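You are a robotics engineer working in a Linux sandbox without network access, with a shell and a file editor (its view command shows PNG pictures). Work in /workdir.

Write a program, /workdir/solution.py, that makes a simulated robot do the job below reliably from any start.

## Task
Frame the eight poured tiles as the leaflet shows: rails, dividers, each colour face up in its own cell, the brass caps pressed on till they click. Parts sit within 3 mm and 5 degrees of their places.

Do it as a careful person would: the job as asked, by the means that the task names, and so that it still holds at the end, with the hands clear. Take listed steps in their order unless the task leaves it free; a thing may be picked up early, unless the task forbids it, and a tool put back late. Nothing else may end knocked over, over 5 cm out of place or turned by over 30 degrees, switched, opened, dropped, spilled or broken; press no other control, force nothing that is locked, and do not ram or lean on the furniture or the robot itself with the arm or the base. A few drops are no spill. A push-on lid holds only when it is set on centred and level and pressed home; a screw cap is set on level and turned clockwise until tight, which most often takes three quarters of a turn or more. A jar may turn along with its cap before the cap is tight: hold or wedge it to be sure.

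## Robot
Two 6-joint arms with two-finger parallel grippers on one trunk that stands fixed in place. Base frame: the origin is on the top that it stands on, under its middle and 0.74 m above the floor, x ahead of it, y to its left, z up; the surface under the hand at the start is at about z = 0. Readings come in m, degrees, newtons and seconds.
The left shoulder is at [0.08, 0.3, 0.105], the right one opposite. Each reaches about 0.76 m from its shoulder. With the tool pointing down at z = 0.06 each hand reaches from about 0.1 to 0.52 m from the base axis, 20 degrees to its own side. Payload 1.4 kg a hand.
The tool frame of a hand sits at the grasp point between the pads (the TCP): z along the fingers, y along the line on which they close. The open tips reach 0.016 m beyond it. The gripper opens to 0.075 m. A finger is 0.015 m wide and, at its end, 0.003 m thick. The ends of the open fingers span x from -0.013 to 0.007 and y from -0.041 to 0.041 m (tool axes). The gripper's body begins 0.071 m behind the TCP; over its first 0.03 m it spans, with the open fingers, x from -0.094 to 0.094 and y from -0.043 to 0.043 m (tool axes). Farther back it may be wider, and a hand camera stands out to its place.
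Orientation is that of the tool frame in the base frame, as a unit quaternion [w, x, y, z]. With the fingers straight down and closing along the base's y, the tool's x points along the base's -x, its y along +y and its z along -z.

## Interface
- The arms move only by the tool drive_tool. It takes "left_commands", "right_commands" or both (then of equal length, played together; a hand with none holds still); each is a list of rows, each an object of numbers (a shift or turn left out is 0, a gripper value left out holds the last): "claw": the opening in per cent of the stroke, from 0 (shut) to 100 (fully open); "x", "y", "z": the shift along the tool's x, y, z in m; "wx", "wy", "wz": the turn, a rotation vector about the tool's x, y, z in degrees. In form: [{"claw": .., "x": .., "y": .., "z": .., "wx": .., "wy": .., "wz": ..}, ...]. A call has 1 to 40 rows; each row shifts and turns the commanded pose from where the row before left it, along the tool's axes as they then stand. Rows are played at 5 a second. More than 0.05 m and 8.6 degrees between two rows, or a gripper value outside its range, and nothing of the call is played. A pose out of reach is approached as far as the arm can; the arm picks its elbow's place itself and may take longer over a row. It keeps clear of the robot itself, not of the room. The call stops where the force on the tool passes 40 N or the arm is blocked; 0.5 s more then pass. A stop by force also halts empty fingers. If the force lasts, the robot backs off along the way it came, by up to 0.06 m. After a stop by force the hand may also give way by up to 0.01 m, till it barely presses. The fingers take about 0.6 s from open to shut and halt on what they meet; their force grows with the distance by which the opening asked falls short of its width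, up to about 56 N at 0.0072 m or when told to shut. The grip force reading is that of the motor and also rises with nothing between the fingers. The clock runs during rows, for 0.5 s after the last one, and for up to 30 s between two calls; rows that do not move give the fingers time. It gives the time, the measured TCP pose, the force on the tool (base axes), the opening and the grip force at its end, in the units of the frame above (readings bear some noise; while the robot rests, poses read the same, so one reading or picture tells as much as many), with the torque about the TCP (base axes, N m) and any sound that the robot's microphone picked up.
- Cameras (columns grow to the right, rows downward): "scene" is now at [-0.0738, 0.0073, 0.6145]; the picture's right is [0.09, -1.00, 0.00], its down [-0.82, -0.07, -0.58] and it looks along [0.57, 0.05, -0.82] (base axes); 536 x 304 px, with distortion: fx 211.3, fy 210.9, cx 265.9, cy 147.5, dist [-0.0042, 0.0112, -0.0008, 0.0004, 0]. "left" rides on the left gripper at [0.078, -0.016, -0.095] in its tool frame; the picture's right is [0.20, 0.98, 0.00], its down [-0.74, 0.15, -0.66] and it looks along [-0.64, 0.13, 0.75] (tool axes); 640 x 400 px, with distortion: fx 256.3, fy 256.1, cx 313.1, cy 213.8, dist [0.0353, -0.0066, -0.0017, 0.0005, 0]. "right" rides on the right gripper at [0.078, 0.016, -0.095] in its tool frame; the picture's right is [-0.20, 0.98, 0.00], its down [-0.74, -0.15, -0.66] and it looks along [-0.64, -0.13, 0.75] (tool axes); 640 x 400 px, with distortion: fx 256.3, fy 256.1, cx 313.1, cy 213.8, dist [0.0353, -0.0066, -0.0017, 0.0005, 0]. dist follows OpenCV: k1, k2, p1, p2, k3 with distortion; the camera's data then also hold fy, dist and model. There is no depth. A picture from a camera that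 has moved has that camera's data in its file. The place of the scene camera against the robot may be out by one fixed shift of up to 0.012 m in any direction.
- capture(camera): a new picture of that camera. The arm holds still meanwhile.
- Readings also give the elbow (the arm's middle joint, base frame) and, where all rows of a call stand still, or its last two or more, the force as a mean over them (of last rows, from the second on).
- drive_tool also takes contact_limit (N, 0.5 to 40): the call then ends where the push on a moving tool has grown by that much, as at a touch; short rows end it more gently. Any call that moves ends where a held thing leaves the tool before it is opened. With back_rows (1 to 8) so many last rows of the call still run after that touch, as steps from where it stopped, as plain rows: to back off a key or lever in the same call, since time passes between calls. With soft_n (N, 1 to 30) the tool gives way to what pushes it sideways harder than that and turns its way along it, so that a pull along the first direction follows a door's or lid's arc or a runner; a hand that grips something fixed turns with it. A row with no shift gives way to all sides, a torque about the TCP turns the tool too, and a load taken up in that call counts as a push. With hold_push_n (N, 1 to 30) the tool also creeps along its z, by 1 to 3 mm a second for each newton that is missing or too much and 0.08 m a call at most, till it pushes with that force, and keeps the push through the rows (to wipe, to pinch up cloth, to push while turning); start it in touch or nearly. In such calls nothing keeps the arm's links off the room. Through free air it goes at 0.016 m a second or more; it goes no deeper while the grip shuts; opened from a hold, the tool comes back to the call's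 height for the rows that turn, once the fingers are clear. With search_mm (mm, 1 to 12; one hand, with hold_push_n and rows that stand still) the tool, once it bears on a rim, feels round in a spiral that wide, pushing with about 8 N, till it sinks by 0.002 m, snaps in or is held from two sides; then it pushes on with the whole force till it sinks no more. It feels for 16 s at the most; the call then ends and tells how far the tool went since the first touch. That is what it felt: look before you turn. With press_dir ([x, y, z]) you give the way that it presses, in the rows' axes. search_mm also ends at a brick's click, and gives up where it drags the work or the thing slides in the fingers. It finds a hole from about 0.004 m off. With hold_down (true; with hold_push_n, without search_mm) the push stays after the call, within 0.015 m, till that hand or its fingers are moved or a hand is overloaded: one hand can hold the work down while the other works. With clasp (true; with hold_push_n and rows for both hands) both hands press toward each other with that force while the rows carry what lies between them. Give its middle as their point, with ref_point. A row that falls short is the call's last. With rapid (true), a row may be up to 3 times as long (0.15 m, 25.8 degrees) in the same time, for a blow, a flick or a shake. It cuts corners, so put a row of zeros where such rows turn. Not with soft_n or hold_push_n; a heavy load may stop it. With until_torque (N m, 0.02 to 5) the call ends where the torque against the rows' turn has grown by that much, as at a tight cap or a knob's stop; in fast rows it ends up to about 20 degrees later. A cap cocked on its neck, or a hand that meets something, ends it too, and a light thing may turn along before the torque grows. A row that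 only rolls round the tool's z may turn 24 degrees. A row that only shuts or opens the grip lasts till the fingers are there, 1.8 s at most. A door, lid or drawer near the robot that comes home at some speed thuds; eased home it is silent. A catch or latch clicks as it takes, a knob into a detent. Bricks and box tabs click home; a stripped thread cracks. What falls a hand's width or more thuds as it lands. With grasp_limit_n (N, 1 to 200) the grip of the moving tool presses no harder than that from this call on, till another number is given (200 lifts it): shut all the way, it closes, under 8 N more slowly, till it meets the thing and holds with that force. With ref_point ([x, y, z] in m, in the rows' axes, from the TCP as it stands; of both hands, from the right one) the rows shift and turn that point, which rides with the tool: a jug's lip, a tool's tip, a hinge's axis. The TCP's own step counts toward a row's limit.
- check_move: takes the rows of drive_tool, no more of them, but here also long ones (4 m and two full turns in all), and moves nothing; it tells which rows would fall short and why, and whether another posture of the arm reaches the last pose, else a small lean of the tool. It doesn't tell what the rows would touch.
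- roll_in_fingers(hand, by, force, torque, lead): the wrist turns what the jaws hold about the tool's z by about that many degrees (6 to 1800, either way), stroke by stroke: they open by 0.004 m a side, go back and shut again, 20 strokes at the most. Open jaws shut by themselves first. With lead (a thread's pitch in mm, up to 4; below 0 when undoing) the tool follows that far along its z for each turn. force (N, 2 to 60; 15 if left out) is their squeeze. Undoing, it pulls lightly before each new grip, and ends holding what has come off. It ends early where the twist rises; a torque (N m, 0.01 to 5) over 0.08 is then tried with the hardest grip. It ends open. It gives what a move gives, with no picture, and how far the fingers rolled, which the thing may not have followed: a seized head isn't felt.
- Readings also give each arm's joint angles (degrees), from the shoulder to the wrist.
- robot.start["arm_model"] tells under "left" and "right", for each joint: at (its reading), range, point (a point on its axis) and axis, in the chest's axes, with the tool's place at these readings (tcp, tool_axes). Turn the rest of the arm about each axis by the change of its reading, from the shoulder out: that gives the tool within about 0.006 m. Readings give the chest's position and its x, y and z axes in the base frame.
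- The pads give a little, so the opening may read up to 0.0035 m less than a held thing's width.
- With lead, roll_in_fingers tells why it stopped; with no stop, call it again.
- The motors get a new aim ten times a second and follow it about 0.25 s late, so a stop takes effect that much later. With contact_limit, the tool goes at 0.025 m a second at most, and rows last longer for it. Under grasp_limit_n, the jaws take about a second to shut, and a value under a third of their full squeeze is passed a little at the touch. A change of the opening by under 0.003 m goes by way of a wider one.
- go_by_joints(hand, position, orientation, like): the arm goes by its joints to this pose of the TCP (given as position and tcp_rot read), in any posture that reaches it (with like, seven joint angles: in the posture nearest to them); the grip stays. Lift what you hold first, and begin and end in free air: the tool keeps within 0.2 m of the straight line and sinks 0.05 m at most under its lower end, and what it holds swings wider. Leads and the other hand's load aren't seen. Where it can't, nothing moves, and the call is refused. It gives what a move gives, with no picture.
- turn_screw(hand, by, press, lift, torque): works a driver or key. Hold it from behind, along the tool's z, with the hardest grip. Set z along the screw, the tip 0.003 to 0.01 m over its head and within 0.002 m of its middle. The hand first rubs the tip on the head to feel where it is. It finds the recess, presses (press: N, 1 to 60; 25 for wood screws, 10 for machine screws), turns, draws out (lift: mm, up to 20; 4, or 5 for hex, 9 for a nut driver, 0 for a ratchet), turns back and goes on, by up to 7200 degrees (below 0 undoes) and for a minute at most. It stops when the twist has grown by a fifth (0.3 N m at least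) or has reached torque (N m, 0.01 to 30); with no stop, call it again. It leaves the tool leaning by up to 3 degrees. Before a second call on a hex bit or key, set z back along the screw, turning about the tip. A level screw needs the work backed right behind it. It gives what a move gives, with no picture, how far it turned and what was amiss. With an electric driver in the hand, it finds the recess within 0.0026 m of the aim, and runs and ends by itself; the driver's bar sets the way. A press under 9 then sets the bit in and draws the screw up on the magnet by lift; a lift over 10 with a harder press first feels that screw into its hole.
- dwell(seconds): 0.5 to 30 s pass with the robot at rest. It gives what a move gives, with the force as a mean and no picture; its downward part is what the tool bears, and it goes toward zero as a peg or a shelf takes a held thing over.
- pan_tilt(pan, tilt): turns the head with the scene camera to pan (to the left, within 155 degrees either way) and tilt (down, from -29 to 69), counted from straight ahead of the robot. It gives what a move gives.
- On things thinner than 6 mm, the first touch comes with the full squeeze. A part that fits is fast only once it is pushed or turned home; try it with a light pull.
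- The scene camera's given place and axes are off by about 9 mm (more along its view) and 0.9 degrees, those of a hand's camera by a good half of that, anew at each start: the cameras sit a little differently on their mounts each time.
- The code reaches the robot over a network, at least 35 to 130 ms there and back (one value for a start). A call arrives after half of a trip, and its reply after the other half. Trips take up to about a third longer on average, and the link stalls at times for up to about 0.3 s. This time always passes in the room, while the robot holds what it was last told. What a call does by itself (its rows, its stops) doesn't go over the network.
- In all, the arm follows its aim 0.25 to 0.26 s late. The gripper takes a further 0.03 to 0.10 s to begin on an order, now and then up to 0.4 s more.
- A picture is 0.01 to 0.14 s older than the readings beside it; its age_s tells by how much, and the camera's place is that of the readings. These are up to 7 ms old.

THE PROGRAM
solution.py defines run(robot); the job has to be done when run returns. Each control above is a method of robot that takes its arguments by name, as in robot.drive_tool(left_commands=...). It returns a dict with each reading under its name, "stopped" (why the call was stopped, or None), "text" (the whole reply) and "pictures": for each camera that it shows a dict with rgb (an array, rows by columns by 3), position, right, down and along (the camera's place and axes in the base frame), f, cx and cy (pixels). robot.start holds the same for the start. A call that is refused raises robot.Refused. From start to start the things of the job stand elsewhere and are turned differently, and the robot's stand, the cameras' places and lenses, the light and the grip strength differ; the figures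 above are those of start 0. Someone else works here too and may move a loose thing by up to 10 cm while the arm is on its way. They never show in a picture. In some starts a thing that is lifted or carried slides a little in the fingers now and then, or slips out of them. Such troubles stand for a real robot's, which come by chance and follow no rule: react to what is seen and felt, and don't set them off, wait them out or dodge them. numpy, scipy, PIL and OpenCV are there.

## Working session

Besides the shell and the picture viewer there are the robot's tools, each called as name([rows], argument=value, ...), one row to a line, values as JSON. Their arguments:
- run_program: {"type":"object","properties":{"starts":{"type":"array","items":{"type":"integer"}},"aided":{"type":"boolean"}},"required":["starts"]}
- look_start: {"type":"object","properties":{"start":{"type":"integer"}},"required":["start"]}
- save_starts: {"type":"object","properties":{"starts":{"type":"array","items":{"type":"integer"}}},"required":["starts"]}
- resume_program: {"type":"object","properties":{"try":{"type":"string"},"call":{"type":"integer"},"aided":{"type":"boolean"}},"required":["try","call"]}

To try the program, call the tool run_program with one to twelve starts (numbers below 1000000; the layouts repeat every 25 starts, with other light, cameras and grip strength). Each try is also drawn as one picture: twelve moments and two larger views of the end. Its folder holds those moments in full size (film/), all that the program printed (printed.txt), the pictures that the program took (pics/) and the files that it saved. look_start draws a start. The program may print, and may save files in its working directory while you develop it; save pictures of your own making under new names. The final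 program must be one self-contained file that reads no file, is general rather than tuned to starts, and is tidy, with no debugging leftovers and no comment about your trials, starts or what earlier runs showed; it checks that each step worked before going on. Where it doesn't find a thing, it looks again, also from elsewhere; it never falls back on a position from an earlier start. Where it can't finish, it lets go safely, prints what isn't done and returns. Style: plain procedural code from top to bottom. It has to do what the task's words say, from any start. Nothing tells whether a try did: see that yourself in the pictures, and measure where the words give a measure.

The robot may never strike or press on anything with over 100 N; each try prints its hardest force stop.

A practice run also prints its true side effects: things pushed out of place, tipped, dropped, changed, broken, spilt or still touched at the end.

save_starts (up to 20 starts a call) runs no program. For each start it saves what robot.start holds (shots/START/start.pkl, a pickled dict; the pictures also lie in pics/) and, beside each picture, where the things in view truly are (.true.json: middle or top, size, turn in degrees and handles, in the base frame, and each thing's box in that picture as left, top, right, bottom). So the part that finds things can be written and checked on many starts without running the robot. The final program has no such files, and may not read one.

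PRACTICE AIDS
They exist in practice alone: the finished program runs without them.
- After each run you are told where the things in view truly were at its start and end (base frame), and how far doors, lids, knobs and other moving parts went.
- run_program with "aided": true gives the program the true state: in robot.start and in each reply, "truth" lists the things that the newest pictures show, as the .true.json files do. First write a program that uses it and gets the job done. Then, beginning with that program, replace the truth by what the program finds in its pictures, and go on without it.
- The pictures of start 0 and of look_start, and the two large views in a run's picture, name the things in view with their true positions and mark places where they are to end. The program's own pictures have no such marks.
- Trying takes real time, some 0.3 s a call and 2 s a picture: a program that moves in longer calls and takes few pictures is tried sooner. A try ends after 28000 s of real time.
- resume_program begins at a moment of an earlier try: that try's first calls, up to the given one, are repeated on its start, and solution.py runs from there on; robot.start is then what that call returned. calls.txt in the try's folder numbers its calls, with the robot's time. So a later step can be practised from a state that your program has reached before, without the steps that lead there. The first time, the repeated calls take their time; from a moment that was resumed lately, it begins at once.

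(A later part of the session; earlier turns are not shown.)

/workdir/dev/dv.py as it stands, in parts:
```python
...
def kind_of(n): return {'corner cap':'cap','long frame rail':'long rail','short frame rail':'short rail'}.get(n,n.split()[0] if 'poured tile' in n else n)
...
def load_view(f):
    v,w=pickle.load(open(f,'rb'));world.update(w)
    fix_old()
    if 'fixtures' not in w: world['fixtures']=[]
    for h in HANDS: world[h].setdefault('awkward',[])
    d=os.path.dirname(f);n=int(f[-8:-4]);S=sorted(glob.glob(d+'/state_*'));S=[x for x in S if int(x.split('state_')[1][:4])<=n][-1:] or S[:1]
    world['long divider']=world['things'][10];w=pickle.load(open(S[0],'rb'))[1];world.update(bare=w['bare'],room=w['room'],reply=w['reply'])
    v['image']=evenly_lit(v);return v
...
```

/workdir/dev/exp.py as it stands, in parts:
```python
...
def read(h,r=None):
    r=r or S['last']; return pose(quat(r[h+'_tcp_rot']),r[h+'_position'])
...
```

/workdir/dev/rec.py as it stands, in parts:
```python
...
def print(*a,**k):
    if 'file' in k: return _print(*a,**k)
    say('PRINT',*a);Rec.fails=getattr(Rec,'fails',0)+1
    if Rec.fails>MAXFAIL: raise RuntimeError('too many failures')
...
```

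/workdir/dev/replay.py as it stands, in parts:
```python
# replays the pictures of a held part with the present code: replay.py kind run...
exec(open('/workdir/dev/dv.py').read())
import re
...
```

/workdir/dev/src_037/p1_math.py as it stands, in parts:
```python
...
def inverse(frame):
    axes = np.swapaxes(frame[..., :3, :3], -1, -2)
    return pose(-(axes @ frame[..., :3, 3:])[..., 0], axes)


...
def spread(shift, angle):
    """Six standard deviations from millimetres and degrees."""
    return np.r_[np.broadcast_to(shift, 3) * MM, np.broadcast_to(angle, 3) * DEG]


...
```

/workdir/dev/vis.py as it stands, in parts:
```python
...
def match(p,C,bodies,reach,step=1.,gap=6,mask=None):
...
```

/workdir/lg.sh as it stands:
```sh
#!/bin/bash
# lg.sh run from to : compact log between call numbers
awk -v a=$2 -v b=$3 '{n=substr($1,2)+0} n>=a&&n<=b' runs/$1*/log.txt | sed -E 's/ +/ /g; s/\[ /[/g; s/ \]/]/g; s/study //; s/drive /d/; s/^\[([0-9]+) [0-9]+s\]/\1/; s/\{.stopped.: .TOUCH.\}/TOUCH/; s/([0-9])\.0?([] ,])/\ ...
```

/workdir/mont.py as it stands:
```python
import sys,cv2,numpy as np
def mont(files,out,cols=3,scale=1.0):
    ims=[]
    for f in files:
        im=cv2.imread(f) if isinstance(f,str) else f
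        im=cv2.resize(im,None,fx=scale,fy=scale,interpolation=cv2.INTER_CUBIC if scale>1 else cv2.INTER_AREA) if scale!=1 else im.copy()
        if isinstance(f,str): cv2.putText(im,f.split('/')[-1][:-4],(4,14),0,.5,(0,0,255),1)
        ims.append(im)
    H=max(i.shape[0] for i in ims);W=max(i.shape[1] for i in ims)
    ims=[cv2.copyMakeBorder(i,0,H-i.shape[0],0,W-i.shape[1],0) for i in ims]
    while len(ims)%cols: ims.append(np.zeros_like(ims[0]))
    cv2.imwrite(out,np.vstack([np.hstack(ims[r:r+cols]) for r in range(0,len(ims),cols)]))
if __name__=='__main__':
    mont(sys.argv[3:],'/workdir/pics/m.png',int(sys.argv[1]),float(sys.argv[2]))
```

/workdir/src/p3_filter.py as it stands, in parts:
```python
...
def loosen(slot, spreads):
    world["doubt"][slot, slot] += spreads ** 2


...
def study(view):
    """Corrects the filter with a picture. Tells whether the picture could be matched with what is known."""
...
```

```bash
cd /workdir; ./lg.sh 039_start274 500 560 150 | grep -v " d[lr] "; echo; ./lg.sh 039_start280 500 562 150 | grep -v " d[lr] "; echo;  ./lg.sh 039_start277 664 715 150 | grep -v " d[lr] "
```

```text
501 l 0.97 cam 0.2 held 82:0.89:0.84 slid [-0.1 0.1 -0.2] off [-0.5 -0 13.7 -0.2 -0.1 -0.1] true z 38 t0 
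504 l 0.98 cam 0.4 held 54:0.96:0.94 slid [-0.2 -0.1 -0.8] off [0.5 -0.4 -0.7 -0.2 -0.8 -0] true z 23 t0 
508 l 0.98 cam 0.4 
508 SITS True 65 0.97 0.91 0.91 [-0.4 0.2 -0 -0 -0 0.2] true z 23 t0
508 === BRING cream [32 -32]
508 plan cream [611 358] lR c4.6 p34 r10 h-1 [520 370 10]
511 l 0.85 cam 0.7 
514 l 0.77 cam 0.3 
517 pinch [2.3 -0 16.4] op [0.0505, 0.0752]
519 l 0.87 cam 0.4 held 76:0.28:0.47 slid [0 -0 0] ['cream:76:0.28']
519 REFIT cream 0.28 0.28 [0 0 0 0 0 0]
519 PRINT Trying again: the cream is not seen in the fingers
520 PUT cream 1 [585 390 10]
522 l 0.00 cam 0 held 76:0.43:0.53 slid [0.4 0.1 0.2] ['cream:76:0.43']
526 === BRING cream [32 -32]
526 SEARCH cream [585.77 390.55 10]
528 l 0.00 cam 0 
530 l 0.00 cam 0 
532 l 0.78 cam 1.3 ['long rail:48:0.42']
534 l 0.00 cam 0 
534 EXAMINED True cream [585 391 10] tilt 0 from [585 393] [([0.581, 0.392, 0.01], 107, 0)]
534 plan cream [585 391] l c0.3 p25 h1 
537 l 0.78 cam 0.4 
540 l 0.83 cam 0.2 
544 pinch [3.2 0.1 22] op [0.0486, 0.0752]
546 l 0.00 cam 0 held 108:0.98:0.97 slid [-0.4 -0.4 -0.4] 
548 l 0.98 cam 0.4 held 105:0.75:0.88 slid [-0.1 -0.2 0.7] off [0.8 -1.2 26.8 0.1 0.7 -0.2] true z 50 t0 
548 REFIT cream 0.75 0.75 [0 0 0 0 0 0]
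550 l 0.97 cam 0.7 held 102:0.93:0.95 slid [0.1 -0 0.6] off [-0.5 1.5 13.5 0.3 1.1 0] true z 37 t0 
553 l 0.97 cam 0.5 held 55:0.76:0.71 slid [0.3 0.3 -1.3] off [0.2 0.8 -0.2 -0 -1.3 0.3] true z 24 t1 
553 REFIT cream 0.76 0.76 [0 0 0 0 0 0]
557 l 0.96 cam 0.5 
557 SITS True 66 0.97 0.93 0.95 [-0 1.2 0 -0 -0 0.2] true z 23 t0
557 === BRING green [32 -96]
557 plan green [365 264] l c1.4 p25 h0 
560 l 0.94 cam 0.4 

501 l 0.98 cam 0.7 held 95:0.87:0.83 slid [0 0.1 0.1] off [1.4 0.4 14.4 0.3 0.1 0.3] true z 38 t1 
504 l 0.97 cam 0.5 held 51:0.96:0.94 slid [-0.3 -0.1 -1.9] off [1.3 -0.4 -0.3 -0 -2.1 0.2] true z 23 t1 
508 l 0.98 cam 0.3 
508 SITS True 63 1 0.97 0.97 [0.2 -0.7 0 -0 -0 0.5] true z 23 t0
508 === BRING cream [32 -32]
508 plan cream [644 277] lR c6.2 p34 r-10 h-2 [296 149 10]
511 l 0.82 cam 0.2 
514 l 0.57 cam 0.7 
517 pinch [1.2 0.7 16.8] op [0.0505, 0.0748]
519 l 0.00 cam 0 held 71:0.28:0.42 slid [-0 0 -0] ['cream:71:0.28']
519 REFIT cream 0.28 0.28 [0 0 0 0 0 0]
519 PRINT Trying again: the cream is not seen in the fingers
520 PUT cream 1 [600 311 10]
522 l 0.00 cam 0 held 70:0.43:0.58 slid [-0.6 -0.2 -0.3] ['cream:70:0.43']
526 === BRING cream [32 -32]
526 SEARCH cream [601.74 310.88 10]
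528 l 0.00 cam 0 
530 l 0.98 cam 0.5 
532 l 0.93 cam 1.1 
534 l 0.00 cam 0 
534 EXAMINED True cream [602 308 10] tilt 0 from [602 310] [([0.596, 0.295, 0.01], -171, 0)]
534 plan cream [602 308] l c1.1 p35 h2 
537 l 0.86 cam 0.4 
540 l 0.60 cam 0.5 
543 pinch [4 0 20.9] op [0.0487, 0.0748]
545 l 0.00 cam 0 held 74:0.85:0.96 slid [-0.7 -0.5 0.4] 
547 l 0.97 cam 0.9 held 72:0.88:0.95 slid [0.3 -0 0.1] off [-0.5 -0.3 24 0.5 0.3 -0.3] true z 47 t1 
549 l 0.96 cam 0.6 held 71:0.87:0.95 slid [-0.1 -0.6 0.4] off [0.4 -0.5 13.9 0 0.5 0.1] true z 37 t1 
552 l 0.94 cam 0.6 held 48:0.65:0.67 slid [-0.7 -0.4 -2.7] off [1.5 -0.1 7.4 -0.1 -2.4 0.1] true z 30 t1 
552 REFIT cream 0.65 0.65 [0 0 0 0 0 0]
555 l 0.95 cam 0.3 held 72:0.94:0.95 slid [0.9 0 1.6] off [-2.1 -0.5 16.5 0.2 0.8 -0] true z 39 t1 
558 l 0.95 cam 0.4 held 72:0.89:0.95 slid [-0.1 -0.2 -0.1] off [-1.3 -0.3 14.4 0.1 0.3 -0] true z 37 t0 
562 l 0.94 cam 0.3 held 71:0.87:0.95 slid [0.3 0 0.6] off [-0.8 0.1 14.4 -0.1 0.5 0] true z 37 t0 

667 r 0.95 cam 0.6 
667 SITS True 70 0.97 0.93 0.95 [-0.8 -1.2 -0 0 -0 0] true z 23 t0
667 === BRING cream [32 -32]
667 plan cream [596 213] lR c3.1 p25 h0 [279 116 10]
671 l 0.72 cam 2.1 
674 l UNMATCHED 0.21 cam 0 
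674 PRINT Trying again: the cream is not under the fingers
675 === BRING cream [32 -32]
675 SEARCH cream [595.88 213.7 9.95]
677 l 0.00 cam 0 
679 l 0.00 cam 0 
681 l 0.92 cam 0.9 
683 l 0.00 cam 0 
683 EXAMINED True cream [536 216 10] tilt 0 from [523 216] [([0.525, 0.222, 0.01], -26, 0)]
683 plan cream [536 216] l c3.9 p44 h0 
686 l 0.72 cam 0.4 
689 l 0.72 cam 0.6 
692 pinch [6.7 -0.2 21] op [0.0486, 0.0748]
694 l 0.00 cam 0 held 70:0.93:0.94 slid [-1.9 -0.8 0.2] 
696 l 0.96 cam 1.6 held 54:0.91:0.94 slid [-0.2 0.2 -0.4] off [-2.5 2.1 26.5 -0.1 -0.1 -0.3] true z 49 t0 
700 l 0.98 cam 0.3 held 69:0.88:0.89 slid [-0.2 -0.1 -0.2] off [-1.4 0.1 15.3 -0.4 0 0] true z 38 t0 
705 l 0.95 cam 0.5 held 43:0.86:0.92 slid [0.3 -0.1 0.2] off [-1.6 0.3 8.6 -0.1 0.2 0] true z 32 t0 
708 l 0.96 cam 0.5 held 68:0.90:0.94 slid [-0.2 -0 -0.2] off [-0.4 0 16.5 -0.3 0.2 0.2] true z 39 t0 
713 l 0.96 cam 0.8 held 42:0.86:0.91 slid [0.1 -0.1 -0.2] off [0.2 1 8.1 -0.1 0 0.2] true z 31 t0 
```

```bash
cd /workdir; cat show.py; python3 show.py 039_start274 1.5 3 100 0 540 400 514 519 519r; cp pics/m.png pics/a.png; python3 show.py 039_start280 1.5 3 100 0 540 400 514 519 519r; cp pics/m.png pics/b.png; python3 mont.py 1 1 pics/a.png pics/b.png; cat src/p7_plan.py
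```

```text
exec(open('dev/dv.py').read())
# show.py run scale cols x0 y0 x1 y1 n...
run,sc,cols=sys.argv[1],float(sys.argv[2]),int(sys.argv[3]);x0,y0,x1,y1=map(int,sys.argv[4:8]);ims=[];k=int(np.ceil(sc))
for n in sys.argv[8:]:
    raw=n.endswith('r');pre=n.endswith('p');n=int(n.rstrip('rp'))
    v=load_view(glob.glob(f'runs/{run}*/view_{n:04d}.pkl')[0])
    if not pre and not raw: study(v)
    im=cv2.resize(v['rgb'][...,::-1],None,fx=k,fy=k,interpolation=cv2.INTER_CUBIC) if raw else draw(v,k)
    im=cv2.resize(im[y0*k:y1*k,x0*k:x1*k],None,fx=sc/k,fy=sc/k,interpolation=cv2.INTER_AREA);cv2.putText(im,str(n),(3,15),0,.5,(255,255,255));ims.append(im)
mont(ims,'pics/m.png',cols,1)


# ---------------------------------------------------------------- planning grasps

def seat(x, y, z, yaw):
    return flat_pose(x * MM, y * MM, z * MM + HALF["board"][2], yaw * DEG)


# The leaflet's steps. A place is a kind of part and its pose on the board; x is away from the robot, y to its left.
CELLS = [(x, y) for x in (32, -32) for y in (96, 32, -32, -96)]
STEPS = [[("long rail", seat(x, 0, 6, 90)) for x in (69, -69)],
         [("short rail", seat(0, y, 6, 0)) for y in (133, -133)],
         [("cap", seat(x, y, 18.5, 0)) for x in (69, -69) for y in (133, -133)],
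         [("long divider", seat(0, 0, 5, 90))],
         [("short divider", seat(0, y, 5, 0)) for y in (64, -64, 0)],
         [(colour, seat(x, y, 10, 0)) for colour, (x, y) in zip(TILES[:4], CELLS[:4])],
         [(colour, seat(x, y, 10, 0)) for colour, (x, y) in zip(TILES[4:], CELLS[4:])]]
# How far over its seat a part is free of the others.
ENTRY = {"long rail": 20, "short rail": 14, "cap": 8} | dict.fromkeys(("long divider", "short divider") + TILES, 12)
# Where the fingers take a part: from its middle toward the hand's camera, the best first, and over its bottom.
HOLDS = {"long rail": (70, 55, 88, 35, 105), "short rail": (15, 28, 0, 40), "long divider": (45, 32, 92, 70, 15),
         "short divider": (-17, -21, 22, 30, -30)} | dict.fromkeys(("cap",) + TILES, (0,))
TIP_HEIGHT = dict.fromkeys(HOLDS, 2.5) | dict.fromkeys(TILES, 13)
PITCHES = (*range(-15, 41, 5), 44, 48)
FINGER_GAP = 2.5 * MM
# A bar that can't be taken squarely is taken aslant, and swings into line as the fingers shut.
SLANTS = np.array([20, -20, 35, -35, 48, -48]) * DEG


def least_opening(kind, slant=0.0):
    return 2 * (HALF[kind][1] + FINGER_GAP) / np.cos(slant) + 0.03 * np.tan(abs(slant))


def grasps(kind, holds, pitches, rolls, heights, yaws=(0,)):
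    """Poses of the tool in a thing's frame, and what each costs."""
    rank, pitch, roll, height, yaw = (grid.ravel() for grid in np.meshgrid(range(len(holds)), pitches, rolls, heights, yaws))
    axes = turn(X * roll[:, None] * DEG) @ turn(Y * pitch[:, None] * DEG) @ np.diag([1.0, -1, -1])
    side = HALF[kind][1] + FINGER_GAP + 3 * MM
    tips = apply(pose(axes=axes), np.array([(x * MM, y, 16 * MM) for x in (7, -5) for y in (side, -side)]))
    # Fingers that lean must meet a round cap with the lower corner of their tips, or they touch only its dome.
    middles = tips.mean(1) + axes[:, :, 0] * 4.5 * MM * ramp(pitch[:, None], 10, 40) * (kind == "cap")
    places = np.c_[np.array(holds)[rank] * MM - middles[:, 0], -middles[:, 1],
                   height * MM - HALF[kind][2] - tips[..., 2].min(1)]
    tools = pose(axes=turn(Z * yaw[:, None] * DEG)) @ pose(places, axes)
    low = (apply(tools, BODY_BALLS[:, :3])[..., 2] - BODY_BALLS[:, 3]).min(1) + HALF[kind][2]
    shut = np.array([(x * MM, y, 16 * MM) for x in (7, -5) for y in (HALF[kind][1], -HALF[kind][1])])
    bite = HALF[kind][2] - apply(tools, shut)[..., 2].reshape(-1, 2, 2).min(1).max(1)
    costs = 0.25 * rank + ((pitch - 12) / 25) ** 2 + (roll / 10) ** 2 + 6 * (np.abs(roll) > 20) + ramp(low, 0.015, 0)
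    good = (low > 0) & (bite > 2 * MM)
    return tools[good], costs[good]


def setting_grasps(kind):
    return grasps(kind, HOLDS[kind], PITCHES, [0], [TIP_HEIGHT[kind]])


def moving_grasps(kind):
    """Grasps that are only good for moving a thing; they may also lean sideways."""
    yaws = range(0, 360, 90 if upright(kind) == "cap" else 180) if kind.endswith(STANCES[1]) else [0]
    if is_bar(kind):
        holds = HOLDS[upright(kind)] + (0, -30, HALF[kind][0] / MM - 14, 14 - HALF[kind][0] / MM)
        return grasps(kind, holds, PITCHES, (0, -10, 10, -18, 18), [2], yaws)
    if upright(kind) == "cap":
        return grasps(kind, [0], PITCHES, (0, -10, 10, -18, 18, -23, 23), [0.5], yaws)
    return grasps(kind, (0, 0.56 * HALF[kind][0] / MM), PITCHES, (0, -10, 10), (2, 13), yaws)


def flipping_grasps(kind, side, pitches, last_pitch):
    """A bar held near one end is stood on the other, past the vertical, and laid down as it pivots in the pads."""
    half, angles, pads = HALF[kind], np.linspace(110, 180, 7) * DEG, pose(TIPS[0])
    tools, _ = grasps(kind, [side * (half[0] / MM - 32)], pitches, [0], [2])
    axes = turn(-side * Y * angles[:, None])
    frames = pose(np.outer(side * half[0] * (1 + np.cos(angles)), X) + np.outer(np.abs(axes[:, 2]) @ half, Z), axes)
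    pivots = np.outer((side * 180 + last_pitch) * DEG + np.arcsin(tools[:, 2, 0]), np.linspace(0, 1, len(angles)))
    paths = frames @ tools[:, None] @ pads @ pose(axes=turn(-Y * pivots[..., None])) @ inverse(pads)
    lack = np.maximum(2 * MM - apply(paths, FINGER_BALLS[:3, :3])[..., 2].min(-1), 0)
    clear = (apply(paths, BODY_BALLS[:, :3])[..., 2] - BODY_BALLS[:, 3]).min((1, 2)) > 8 * MM
    return tools[clear], shifted(paths, Z * lack[..., None])[clear], np.zeros(clear.sum())


def tipping_grasps(kind):
    """Grasps that bring a tumbled thing nearer to upright, with the tool's path over a spot and the cost of each."""
    half, along = HALF[kind], 1 if is_bar(kind) else 0
    if is_bar(kind) and kind.endswith(STANCES[2]):
        ways = flipping_grasps(kind, 1, (34, 40, 45), -25), flipping_grasps(kind, -1, (-18, -10, 0, 10), 30)
        return map(np.concatenate, zip(*ways))
    if is_bar(kind):
        tools, costs = grasps(kind, HOLDS[upright(kind)], range(0, 41, 8), [0], [half[2] / MM - 1], (0, 180))
    else:
        tools, costs = grasps(kind, [0], range(-48, 49, 6), [0], [half[2] / MM - 4], (0, 180))
    balance = np.arctan2(half[along], half[2]) / DEG
    angles = np.linspace(balance + 4, 90, 10)
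    axes = tipped(kind, -angles[:, None])
    edges = pose(Z * (np.abs(axes[:, 2]) @ half + 3 * MM)[:, None], axes)
    balls = hand_balls(least_opening(kind))
    clear = (apply(edges[:, None] @ tools, balls[:, :3])[..., 2] - balls[:, 3]).min(-1) > 0.5 * MM
    steepest = np.where(clear, np.arange(len(angles))[:, None], -1).max(0)
    costs = 0.3 * costs + 3 * ramp(angles[steepest] - balance, 20, 4) + (90 - angles[steepest]) / 45
    return tools[steepest >= 0], (edges[steepest] @ tools)[steepest >= 0, None], costs[steepest >= 0]


def strain(hand, frames, opening, lift, things):
    """What it costs to have the open fingers at these poses; infinite where that can't be."""
    costs = np.full(frames.shape[:-2], np.inf)
    wrists = apply(frames, np.array([[-0.043, 0, -0.131]]))[..., 0, :] - foot_of(hand)
    facing = (frames[..., :2, 0] * wrists[..., :2]).sum(-1) < 0.55 * np.linalg.norm(wrists[..., :2], axis=-1)
    likely = facing & (np.linalg.norm(wrists, axis=-1) < 0.65)
    if likely.any():
        joints, room = solve(world[hand], np.stack([frames[likely], shifted(frames[likely], Z * lift)]))
        table, near, around = clearances(hand, joints[0], hand_balls(opening), things)
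        room, near = room.min(0) / DEG, np.where(table > 0, near, -1)
        costs[likely] = np.where((room > 1.5) & (near > 0.3 * MM) & (around > -4 * MM), 2.5 * ramp(room, 9, 1.5)
                                 + 3 * ramp(near, 4 * MM, 0) ** 2 + 4.5 * ramp(around, 0.025, -0.005) ** 2, np.inf)
        for awkward in world[hand]["awkward"]:
            costs[likely] += 1.5 * is_near(frames[likely], awkward, (25, 25, 100), 12)
    return costs


def ways_to_hold(hand, kind, frames, tools, lift, things, slant=0.0):
    """The cost for each pose of a thing, each grasp and each of the thing's twins."""
    frames = frames[..., None, None, :, :] @ twins(kind) @ tools[:, None]
    return strain(hand, frames, least_opening(kind, slant), lift, things)


def free_spots(thing):
    """Poses at which a thing could be put down on the way: on the bare table, or on the empty board."""
    kind, area, random = thing["kind"], kit_area(), world["random"]
    places = np.c_[random.uniform(area[::2], area[1::2], (5000, 2)), np.full(5000, HALF[kind][2])]
    spots = pose(places, turn(Z * random.uniform(0, np.pi, (5000, 1))))
    points = apply(spots, spine(kind)[::3])
    width = HALF[kind][1] * (1.4 if upright(kind) in TILES else 1) + 0.016 + 0.015 * (kind not in PARTS)
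    robot = np.min([np.linalg.norm(points - foot_of(hand), axis=-1) for hand in HANDS] + [
        np.linalg.norm(points, axis=-1) + 0.04], 0) - 0.12
    spots = spots[np.min([distance_to(obstacles(thing), points), room_at(points) - 0.01, robot], 0).min(-1) > width]
    boards = world["board"]["pose"] @ np.array([seat(x, y, HALF[kind][2] / MM, yaw) for x in (-25, 0, 25)
                                                for y in (-50, 0, 50) for yaw in range(0, 180, 30)])
    points = apply(boards, spine(kind))
    inside = (np.abs(apply(inverse(world["board"]["pose"]), points)[..., :2]) < (0.055, 0.135)).all((1, 2))
    return np.concatenate([spots[:150], boards[inside & (distance_to(obstacles(thing)[2:], points).min(1) > width)]])


def cost_of(plan):
    return plan["cost"]


def make_plan(thing, place, hands=HANDS):
    """The best way to take a thing straight to its place: hand, grasp, the thing's pose on the board, and cost."""
    kind, others = thing["kind"], obstacles(thing)
    tools, costs = setting_grasps(kind)
    plans = []
    for hand in hands:
        picks = ways_to_hold(hand, kind, thing["pose"], tools, 0.012, others)
        sets = ways_to_hold(hand, kind, world["board"]["pose"] @ place, tools, (ENTRY[kind] + 4) * MM, others)
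        totals = costs + picks.min(1) + sets.min(1) + 0.3 * is_parked(hand)
        best = totals.argmin()
        first, last = twins(kind)[picks[best].argmin()], twins(kind)[sets[best].argmin()]
        plans.append({"hand": hand, "cost": totals[best], "grasp": first @ tools[best], "place": place @ last @ inverse(first)})
    return min(plans, key=cost_of)


def slanted(thing, tools, slant):
    """Grasps turned about the fingertips, and for each of a bar's twins what it costs that the bar swings into line."""
    kind, holds = thing["kind"], apply(tools, TIPS)[:, 0] * X
    turns = pose(holds) @ pose(axes=turn(Z * slant * np.array([0.5, 1])[:, None, None])) @ pose(-holds)
    points = apply(thing["pose"] @ twins(kind)[:, None, None] @ turns, spine(kind))
    room = np.minimum(distance_to(obstacles(thing), points), room_at(points) + 0.02) - HALF[kind][1]
    spare = HALF[kind][0] - np.abs(holds[:, :1]) - least_opening(kind, slant) * np.sin(abs(slant)) / 2
    costs = abs(slant) * (3 + 30 * np.abs(tools[:, 2:3, 1])) + 6 * ramp(room.min((1, 3)).T, 0, -0.012)
    return turns[1] @ tools, np.where(spare > 8 * MM, costs, np.inf)


def best_move(thing, hand, tools, paths, costs, spots, onward, slant=0.0):
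    """The best way to take a thing to one of these spots. Each grasp has the tool's path in the frame of a spot."""
    kind, others = thing["kind"], obstacles(thing)
    tools, sweeps = slanted(thing, tools, slant) if slant else (tools, 0)
    picks = ways_to_hold(hand, kind, thing["pose"], tools, 0.008, others, slant) + sweeps
    picks, first = picks.min(-1), picks.argmin(-1)
    few = np.argsort(costs + picks)[:6]
    turns = twins(kind if kind in PARTS else "long rail")
    ways = (spots[:, None] @ turns)[:, :, None, None] @ paths[few]
    totals = (costs + picks)[few] + strain(hand, ways[..., ::3, :, :], least_opening(kind), 0.012, others).mean(-1) + (
        onward + 2 * np.linalg.norm(spots[:, :3, 3] - thing["pose"][:3, 3], axis=1))[:, None, None]
    best = np.unravel_index(totals.argmin(), totals.shape)
    return {"hand": hand, "cost": totals.min(), "grasp": twins(kind)[first[few[best[2]]]] @ tools[few[best[2]]],
            "path": ways[best], "spot": spots[best[0]] @ turns[best[1]]}


def make_tipping(thing, hands):
    """The best way to tip a tumbled thing toward upright on a free spot."""
    tools, paths, costs = tipping_grasps(thing["kind"])
    paths = shifted(paths, -Z * HALF[thing["kind"]][2])
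    return min((best_move(thing, hand, tools, paths, costs, free_spots(thing), 0) for hand in hands), key=cost_of)


def make_relay(thing, place, hands, away=None):
    """The best way to take a thing to a free spot from which it can go on, well away from another thing."""
    kind, others, spots = thing["kind"], obstacles(thing), free_spots(thing)
    if away:
        spots = spots[distance_to([away], apply(spots, spine(kind))).min(1) > 0.18]
        spots = spots[distance_to([world["nest"]], spots[:, :3, 3] * (1, 1, 0)) > 0]
    if not len(spots):
        return {"cost": np.inf}
    onward = np.full(len(spots), np.inf)
    for hand in HANDS:
        if kind in PARTS:
            tools, costs = setting_grasps(kind)
            costs += ways_to_hold(hand, kind, world["board"]["pose"] @ place, tools, (ENTRY[kind] + 4) * MM, others).min(1)
        else:
            tools, _, costs = tipping_grasps(kind)
        few = np.argsort(costs)[:4]
        onward = np.minimum(onward, (costs[few] + ways_to_hold(hand, kind, spots, tools[few], 0.012, others).min(2)).min(1))
    best, (tools, costs) = np.argsort(onward)[:60], moving_grasps(kind)
    plans = [best_move(thing, hand, tools, tools[:, None], costs + 2, spots[best], onward[best]) for hand in hands]
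    if is_bar(kind) and min(map(cost_of, plans)) > 12:
        plans += [best_move(thing, hand, tools, tools[:, None], costs + 3, spots[best], onward[best], slant)
                  for hand in hands for slant in SLANTS]
    return min(plans, key=cost_of)


def choose_plan(thing, place, hands, away=None):
    if away:
        return make_relay(thing, place, hands, away)
    plan = make_plan(thing, place, hands) if thing["kind"] in PARTS else make_tipping(thing, hands)
    return plan if plan["cost"] < 4 + 1.5 * thing["moves"] else min(plan, make_relay(thing, place, hands), key=cost_of)


def blocker_of(thing, place):
    """A loose part without which there would be a way to take a thing; or None."""
    others = [other for other in standing(thing) if other["state"] == "loose"]
    for other in sorted(others, key=lambda other: distance_to([other], thing["pose"][:3, 3]))[:3]:
        other["state"] = "lost"
        cost = choose_plan(thing, place, HANDS)["cost"]
        other["state"] = "loose"
        if np.isfinite(cost):
            return other
    return None
```

View /workdir/pics/m.png

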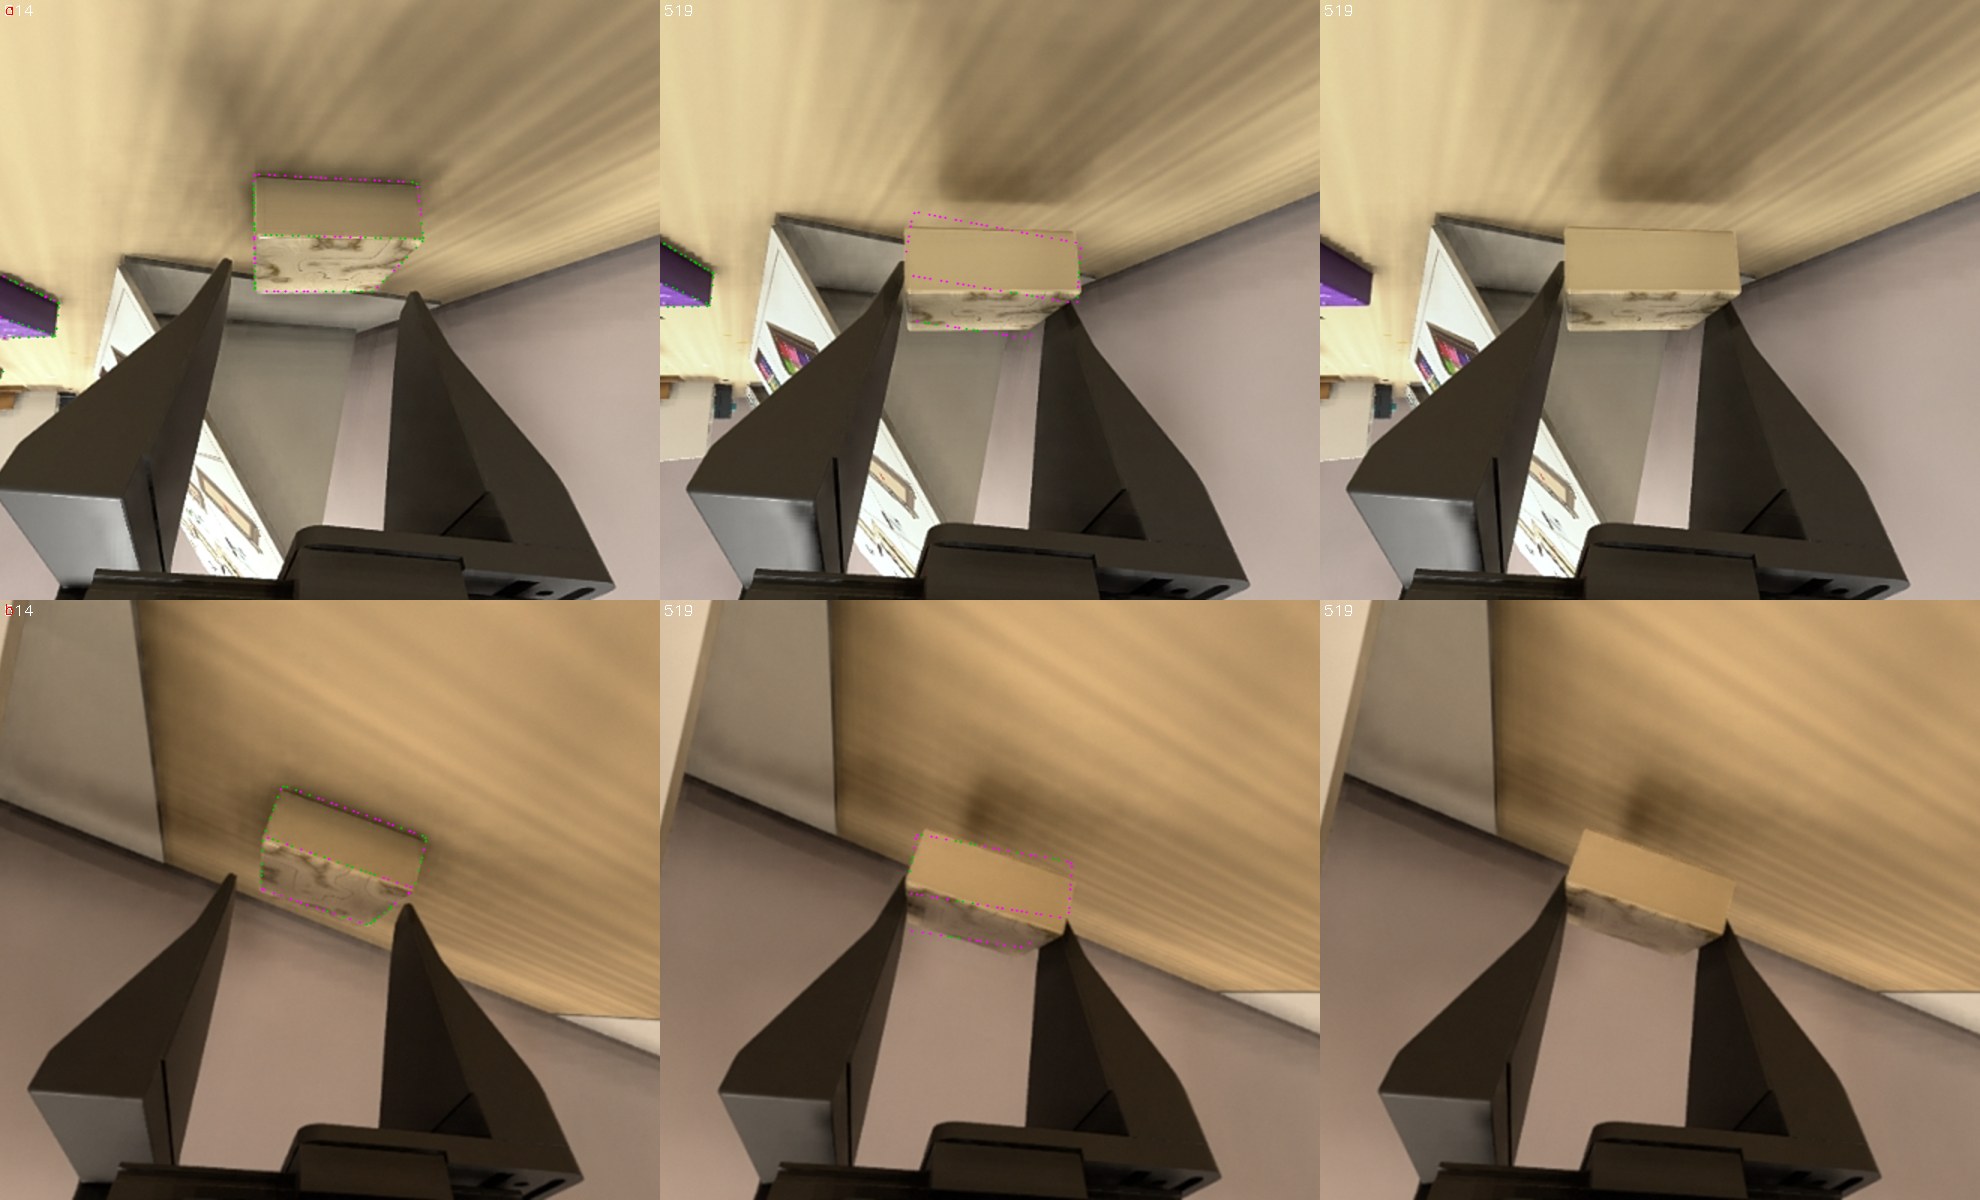

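```bash
cd /workdir; cat > /tmp/o.py <<'E'
import glob,re,collections,numpy as np
D=collections.defaultdict(list)
for f in sorted(glob.glob('/workdir/runs/0[23]*/log.txt')):
    pl=None;pend=None
    for l in open(f):
        if '] plan ' in l: pl=l.split('] plan ')[1]
        if ' pinch ' in l and pl and ' op [' in l:
            k=pl.split(' [')[0];d=pl.split('] ')[1].split()
            op=eval(l.split(' op ')[1])[0 if d[0][0]=='l' else 1]*1000
            r=[x for x in d[1:] if re.match(r'r-?\d',x)]
            k=k if ' ' in k or k=='cap' else 'tile'
            pend=((k,bool(r)),op,r,f[14:26],l[:6])
        elif pend and ' held ' in l and 'study' in l:
            D[pend[0]].append((pend[1],float(l.split(' held ')[1].split(':')[1]),pend[2:]));pend=None
for k,v in sorted(D.items()):
    print(k,len(v),np.percentile([x[0] for x in v],[0,5,50,95,99,100]).round(1))
    if k[1] and k[0]!='cap': print('   ',[(round(x[0],1),x[1],x[2][0][0]) for x in v])
E
python3 /tmp/o.py
```

```text
('cap', False) 103 [14.3 14.4 14.7 15.1 15.2 15.2]
('cap', True) 12 [13.8 13.9 14.4 15.  15.  15. ]
('cap on its side', False) 1 [14.4 14.4 14.4 14.4 14.4 14.4]
('cream upside down', False) 3 [48.9 48.9 49.1 49.1 49.1 49.1]
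('gold on its side', False) 1 [49.1 49.1 49.1 49.1 49.1 49.1]
('gold upside down', False) 1 [49. 49. 49. 49. 49. 49.]
('long divider', False) 29 [10.5 10.6 10.8 11.1 11.2 11.2]
('long divider', True) 2 [11.  11.  11.2 11.4 11.4 11.4]
    [(11.4, 0.86, 'r-18'), (11.0, 0.96, 'r-10')]
('long divider on its side', False) 3 [10.7 10.7 10.7 11.  11.  11. ]
('long divider upside down', False) 3 [10.9 10.9 11.1 11.2 11.2 11.2]
('long rail', False) 101 [20.5 20.7 20.9 21.1 21.2 21.3]
('long rail on its side', False) 1 [11.1 11.1 11.1 11.1 11.1 11.1]
('long rail upside down', False) 4 [21.1 21.1 21.2 21.2 21.2 21.2]
('long rail upside down', True) 1 [20.8 20.8 20.8 20.8 20.8 20.8]
    [(20.8, 1.0, 'r10')]
('pink upside down', False) 1 [48.8 48.8 48.8 48.8 48.8 48.8]
('short divider', False) 92 [10.4 10.6 10.9 11.1 11.1 11.2]
('short divider', True) 16 [10.5 10.6 10.9 11.1 11.2 11.2]
    [(10.9, 0.82, 'r-10'), (10.5, 0.71, 'r18'), (10.7, 0.96, 'r-10'), (10.9, 0.94, 'r-10'), (11.0, 1.0, 'r10'), (10.9, 0.94, 'r-18'), (11.1, 0.83, 'r10'), (11.0, 0.98, 'r-10'), (11.1, 0.94, 'r-18'), (10.7, 0.97, 'r10'), (11.2, 0.92, 'r-10'), (10.9, 0.98, 'r-18'), (10.8, 0.95, 'r-18'), (11.0, 0.82, 'r-10'), (10.9, 0.98, 'r18'), (10.6, 0.84, 'r-10')]
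('short divider on its side', False) 7 [ 9.1  9.1 10.8 11.1 11.1 11.1]
('short divider on its side', True) 2 [ 8.7  8.8  9.7 10.6 10.7 10.7]
    [(8.7, 0.87, 'r-18'), (10.7, 0.93, 'r-10')]
('short divider upside down', False) 6 [10.6 10.6 10.9 11.  11.  11. ]
('short divider upside down', True) 1 [10.9 10.9 10.9 10.9 10.9 10.9]
    [(10.9, 0.96, 'r-10')]
('short rail', False) 110 [20.6 20.7 20.9 21.2 21.2 21.3]
('short rail', True) 8 [21.  21.  21.4 21.5 21.6 21.6]
    [(21.0, 0.71, 'r-10'), (21.4, 0.64, 'r-10'), (21.4, 0.86, 'r-10'), (21.1, 0.79, 'r-10'), (21.6, 0.8, 'r-10'), (21.3, 0.68, 'r-10'), (21.2, 0.77, 'r-10'), (21.4, 0.76, 'r-10')]
('short rail on its side', False) 1 [20.8 20.8 20.8 20.8 20.8 20.8]
('short rail upside down', False) 2 [21.  21.  21.2 21.3 21.3 21.3]
('tile', False) 204 [48.4 48.5 48.8 49.1 49.2 49.2]
('tile', True) 6 [50.5 50.5 50.6 51.  51.1 51.1]
    [(50.6, 0.29, 'r-10'), (50.6, 0.68, 'r-10'), (50.6, 0.41, 'r10'), (51.1, 0.55, 'r10'), (50.5, 0.28, 'r10'), (50.5, 0.28, 'r-10')]
```

```bash
cd /workdir; export OPENBLAS_NUM_THREADS=1; cat > /tmp/t.py <<'E'
exec(open('/workdir/dev/dv.py').read())
def rep(v):
    B=inverse(world['board']['pose'])
    return ' '.join(f"{t['kind'][:5]}{np.round(gap(t['place'],B@t['pose'])/spread(1,1),1)[[0,1,5]]}{t['samples']}:{t['agreement']:.2f}" for t in world['things'] if t['state']=='set' and t['kind'] in K and t['samples']>10)
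K=('short divider',)
for n in (536,539,544,556,562,585,604,629):
    for a in (0,0.6,1.5):
        v=load_view(f'runs/039_start279/view_{n:04d}.pkl')
        for t in world['things']:
            if t['kind'] in K: loosen(t['slot'],spread(0,(0,0,a)))
        study(v);print(n,a,rep(v))
    print('   truth',[(x['centre'][1],x['yaw']) for x in v['truth'] if x['name']=='short divider'])
K=('short divider','pink','red')
for n in (744,746,748,751):
    for a in (0,1,2):
        v=load_view(f'runs/039_start272/view_{n:04d}.pkl')
        for t in world['things']:
            if t['kind'] in K+TILES: loosen(t['slot'],a*spread((.6,.6,0),(0,0,.7)))
        study(v);print(n,a,rep(v))
    print('   truth',[(x['centre'][:2],x['yaw']) for x in v['truth'] if kind_of(x['name']) in K])
E
python3 /tmp/t.py
```

```text
536 0 short[ 0.5  0.9 -0.5]45:1.00 short[-0.5  0.9 -0.5]46:1.00 short[0.5 1.  0. ]46:0.98
536 0.6 short[ 0.5  0.9 -0.6]45:1.00 short[-0.5  0.9 -0.4]46:1.00 short[0.5 1.  0.2]46:0.98
536 1.5 short[ 0.5  0.9 -0.6]45:1.00 short[-0.5  0.9 -0.4]46:1.00 short[0.5 1.  0.2]46:0.98
   truth [(-0.01, 180.0), (-0.138, 180.0), (-0.073, 1.0)]
539 0 short[ 0.5  0.9 -0.6]43:0.98 short[-0.5  0.8 -0.5]46:1.00 short[0.5 0.9 0.1]49:0.96
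539 0.6 short[ 0.5  0.9 -0.6]43:0.98 short[-0.5  0.8 -0.4]46:1.00 short[0.5 0.9 0.2]49:0.96
539 1.5 short[ 0.5  0.9 -0.6]43:0.98 short[-0.5  0.8 -0.4]46:1.00 short[0.5 0.9 0.2]49:0.96
   truth [(-0.01, 180.0), (-0.138, 180.0), (-0.073, 1.0)]
544 0 short[ 0.5  0.9 -0.6]44:1.00 short[-0.4  0.8 -0.4]46:1.00 short[0.6 0.9 0.1]47:0.96
544 0.6 short[ 0.5  0.9 -0.7]44:1.00 short[-0.4  0.8 -0.3]47:1.00 short[0.6 0.9 0.3]46:0.96
544 1.5 short[ 0.5  0.9 -0.7]44:1.00 short[-0.4  0.8 -0.3]47:1.00 short[0.6 0.9 0.3]46:0.96
   truth [(-0.01, 180.0), (-0.138, 180.0), (-0.074, 1.0)]
556 0 short[ 0.5  0.9 -0.6]11:1.00 short[-0.4  0.6 -0.3]72:0.35 short[0.6 0.7 0.1]34:1.00
556 0.6 short[ 0.5  0.8 -0.5]11:1.00 short[-0.4  0.5  1.4]74:0.76 short[0.6 0.7 0.4]33:1.00
556 1.5 short[ 0.5  0.9 -0.2]11:1.00 short[-0.4  0.6  2.6]77:0.71 short[0.6 0.7 0.9]33:1.00
   truth [(-0.011, -180.0), (-0.14, -179.0), (-0.075, 0.0)]
562 0 short[-0.4  0.6 -0.3]30:0.30 short[0.9 0.6 0.2]23:1.00
562 0.6 short[-0.4  0.5  0. ]31:0.32 short[0.9 0.6 0.3]23:1.00
562 1.5 short[-0.4  0.5  2.1]35:0.71 short[0.9 0.6 0.5]23:1.00
   truth [(-0.011, -180.0), (-0.14, -179.0), (-0.075, 0.0)]
585 0 short[ 0.6  0.4 -0.3]36:1.00 short[-0.3  0.5 -0.3]31:0.32 short[1.  0.6 0.2]108:0.35
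585 0.6 short[0.6 0.5 0. ]38:0.97 short[-0.1  0.3  0.1]32:0.31 short[ 1.   0.5 -0.1]103:0.42
585 1.5 short[0.7 0.5 0.2]39:0.97 short[0.  0.3 1.2]32:0.59 short[1.  0.5 0.2]115:0.47
   truth [(-0.011, -180.0), (-0.14, -179.0), (-0.075, 0.0)]
604 0 short[-0.3  0.2 -0.2]31:0.84 short[1.  0.7 0.2]18:1.00
604 0.6 short[-0.3  0.1  0.1]30:0.83 short[1.  0.7 0.2]18:1.00
604 1.5 short[-0.3  0.1  0.4]30:0.87 short[1.  0.7 0.2]18:1.00
   truth [(-0.011, -180.0), (-0.14, -179.0), (-0.075, 0.0)]
629 0 short[ 0.  -0.  -0.4]55:0.65
629 0.6 short[-0.  -0.  -0.6]55:0.64
629 1.5 short[-0.   0.  -0.7]55:0.64
   truth [(-0.011, -180.0), (-0.14, -179.0), (-0.075, 0.0)]
744 0 short[ 0.6  0.1 -0.4]28:0.61 short[ 0.8  1.1 -0.1]24:0.88 pink[ 0.3 -0.4  0.1]71:0.59 red[-0.4  1.9 -1.2]57:0.95
744 1 short[ 0.6  0.3 -1.5]28:0.89 short[ 0.8  0.9 -0.9]24:1.00 pink[-0.2  1.5 -0.7]72:0.90 red[-0.5  2.  -1.1]57:0.95
744 2 short[ 0.6  0.4 -2. ]27:0.93 short[ 0.8  0.7 -1.9]25:1.00 pink[-0.1  2.3 -1.5]72:0.94 red[-0.6  2.3 -1.2]57:0.96
   truth [([0.363, 0.09], -1.0), ([0.364, -0.038], -3.0), ([0.364, 0.026], -2.0), ([0.332, -0.004], -92.0), ([0.331, -0.068], 88.0)]
746 0 short[0.7 0.9 0. ]39:0.97 short[ 0.5  0.  -0.5]11:1.00 short[ 0.8  0.9 -0.2]62:0.73
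746 1 short[ 0.8  0.9 -0.5]44:0.86 short[ 0.5 -0.1 -0.8]12:1.00 short[ 0.9  1.  -0.8]59:0.80
746 2 short[ 0.9  1.1 -0.7]44:0.86 short[ 0.6 -0.  -0.8]12:1.00 short[ 0.9  1.1 -2.2]41:0.85
   truth [([0.363, 0.09], -1.0), ([0.364, -0.038], -3.0), ([0.364, 0.026], -2.0), ([0.332, -0.004], -92.0), ([0.331, -0.068], 88.0)]
748 0 short[0.7 0.8 0. ]29:0.93 short[ 0.8  0.1 -0.6]51:0.65 short[ 1.   0.9 -0.3]37:0.65 pink[ 0.5  2.  -0.8]92:0.74 red[-0.7  2.5 -1.5]50:0.78
748 1 short[ 0.7  0.8 -0.1]29:0.79 short[ 1.1  0.5 -2.1]45:0.91 short[ 1.2  1.  -1.3]35:0.89 pink[ 0.4  2.7 -1.5]91:0.80 red[-0.8  2.7 -1.5]50:0.76
748 2 short[ 1.   0.8 -0.4]29:0.79 short[ 1.1  0.6 -2.6]46:0.91 short[ 1.3  0.9 -2.1]35:0.91 pink[ 0.4  3.1 -2. ]91:0.82 red[-0.7  2.9 -1.8]50:0.76
   truth [([0.363, 0.09], -1.0), ([0.364, -0.038], -3.0), ([0.364, 0.026], -2.0), ([0.332, -0.004], -92.0), ([0.331, -0.068], 88.0)]
751 0 short[ 0.7  0.8 -0. ]34:1.00 short[ 0.8  0.1 -0.6]57:0.44 short[ 1.   1.  -0.4]34:0.76 pink[ 0.2  2.4 -1.3]93:0.74 red[-0.8  2.5 -2. ]56:0.89
751 1 short[ 0.8  0.7 -0.1]35:1.00 short[ 0.9  0.1 -1.2]58:0.55 short[ 1.   1.  -1.6]35:1.00 pink[ 0.2  2.9 -1.8]98:0.81 red[-0.8  2.5 -2. ]56:0.91
751 2 short[ 0.8  0.8 -0.2]34:1.00 short[ 1.  -0.1 -1.9]47:0.57 short[ 1.1  1.  -2.1]34:1.00 pink[ 0.2  3.1 -2.2]99:0.81 red[-0.8  2.6 -2.1]55:0.91
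   truth [([0.363, 0.09], -1.0), ([0.364, -0.038], -3.0), ([0.364, 0.026], -2.0), ([0.332, -0.004], -92.0), ([0.331, -0.068], 88.0)]
```

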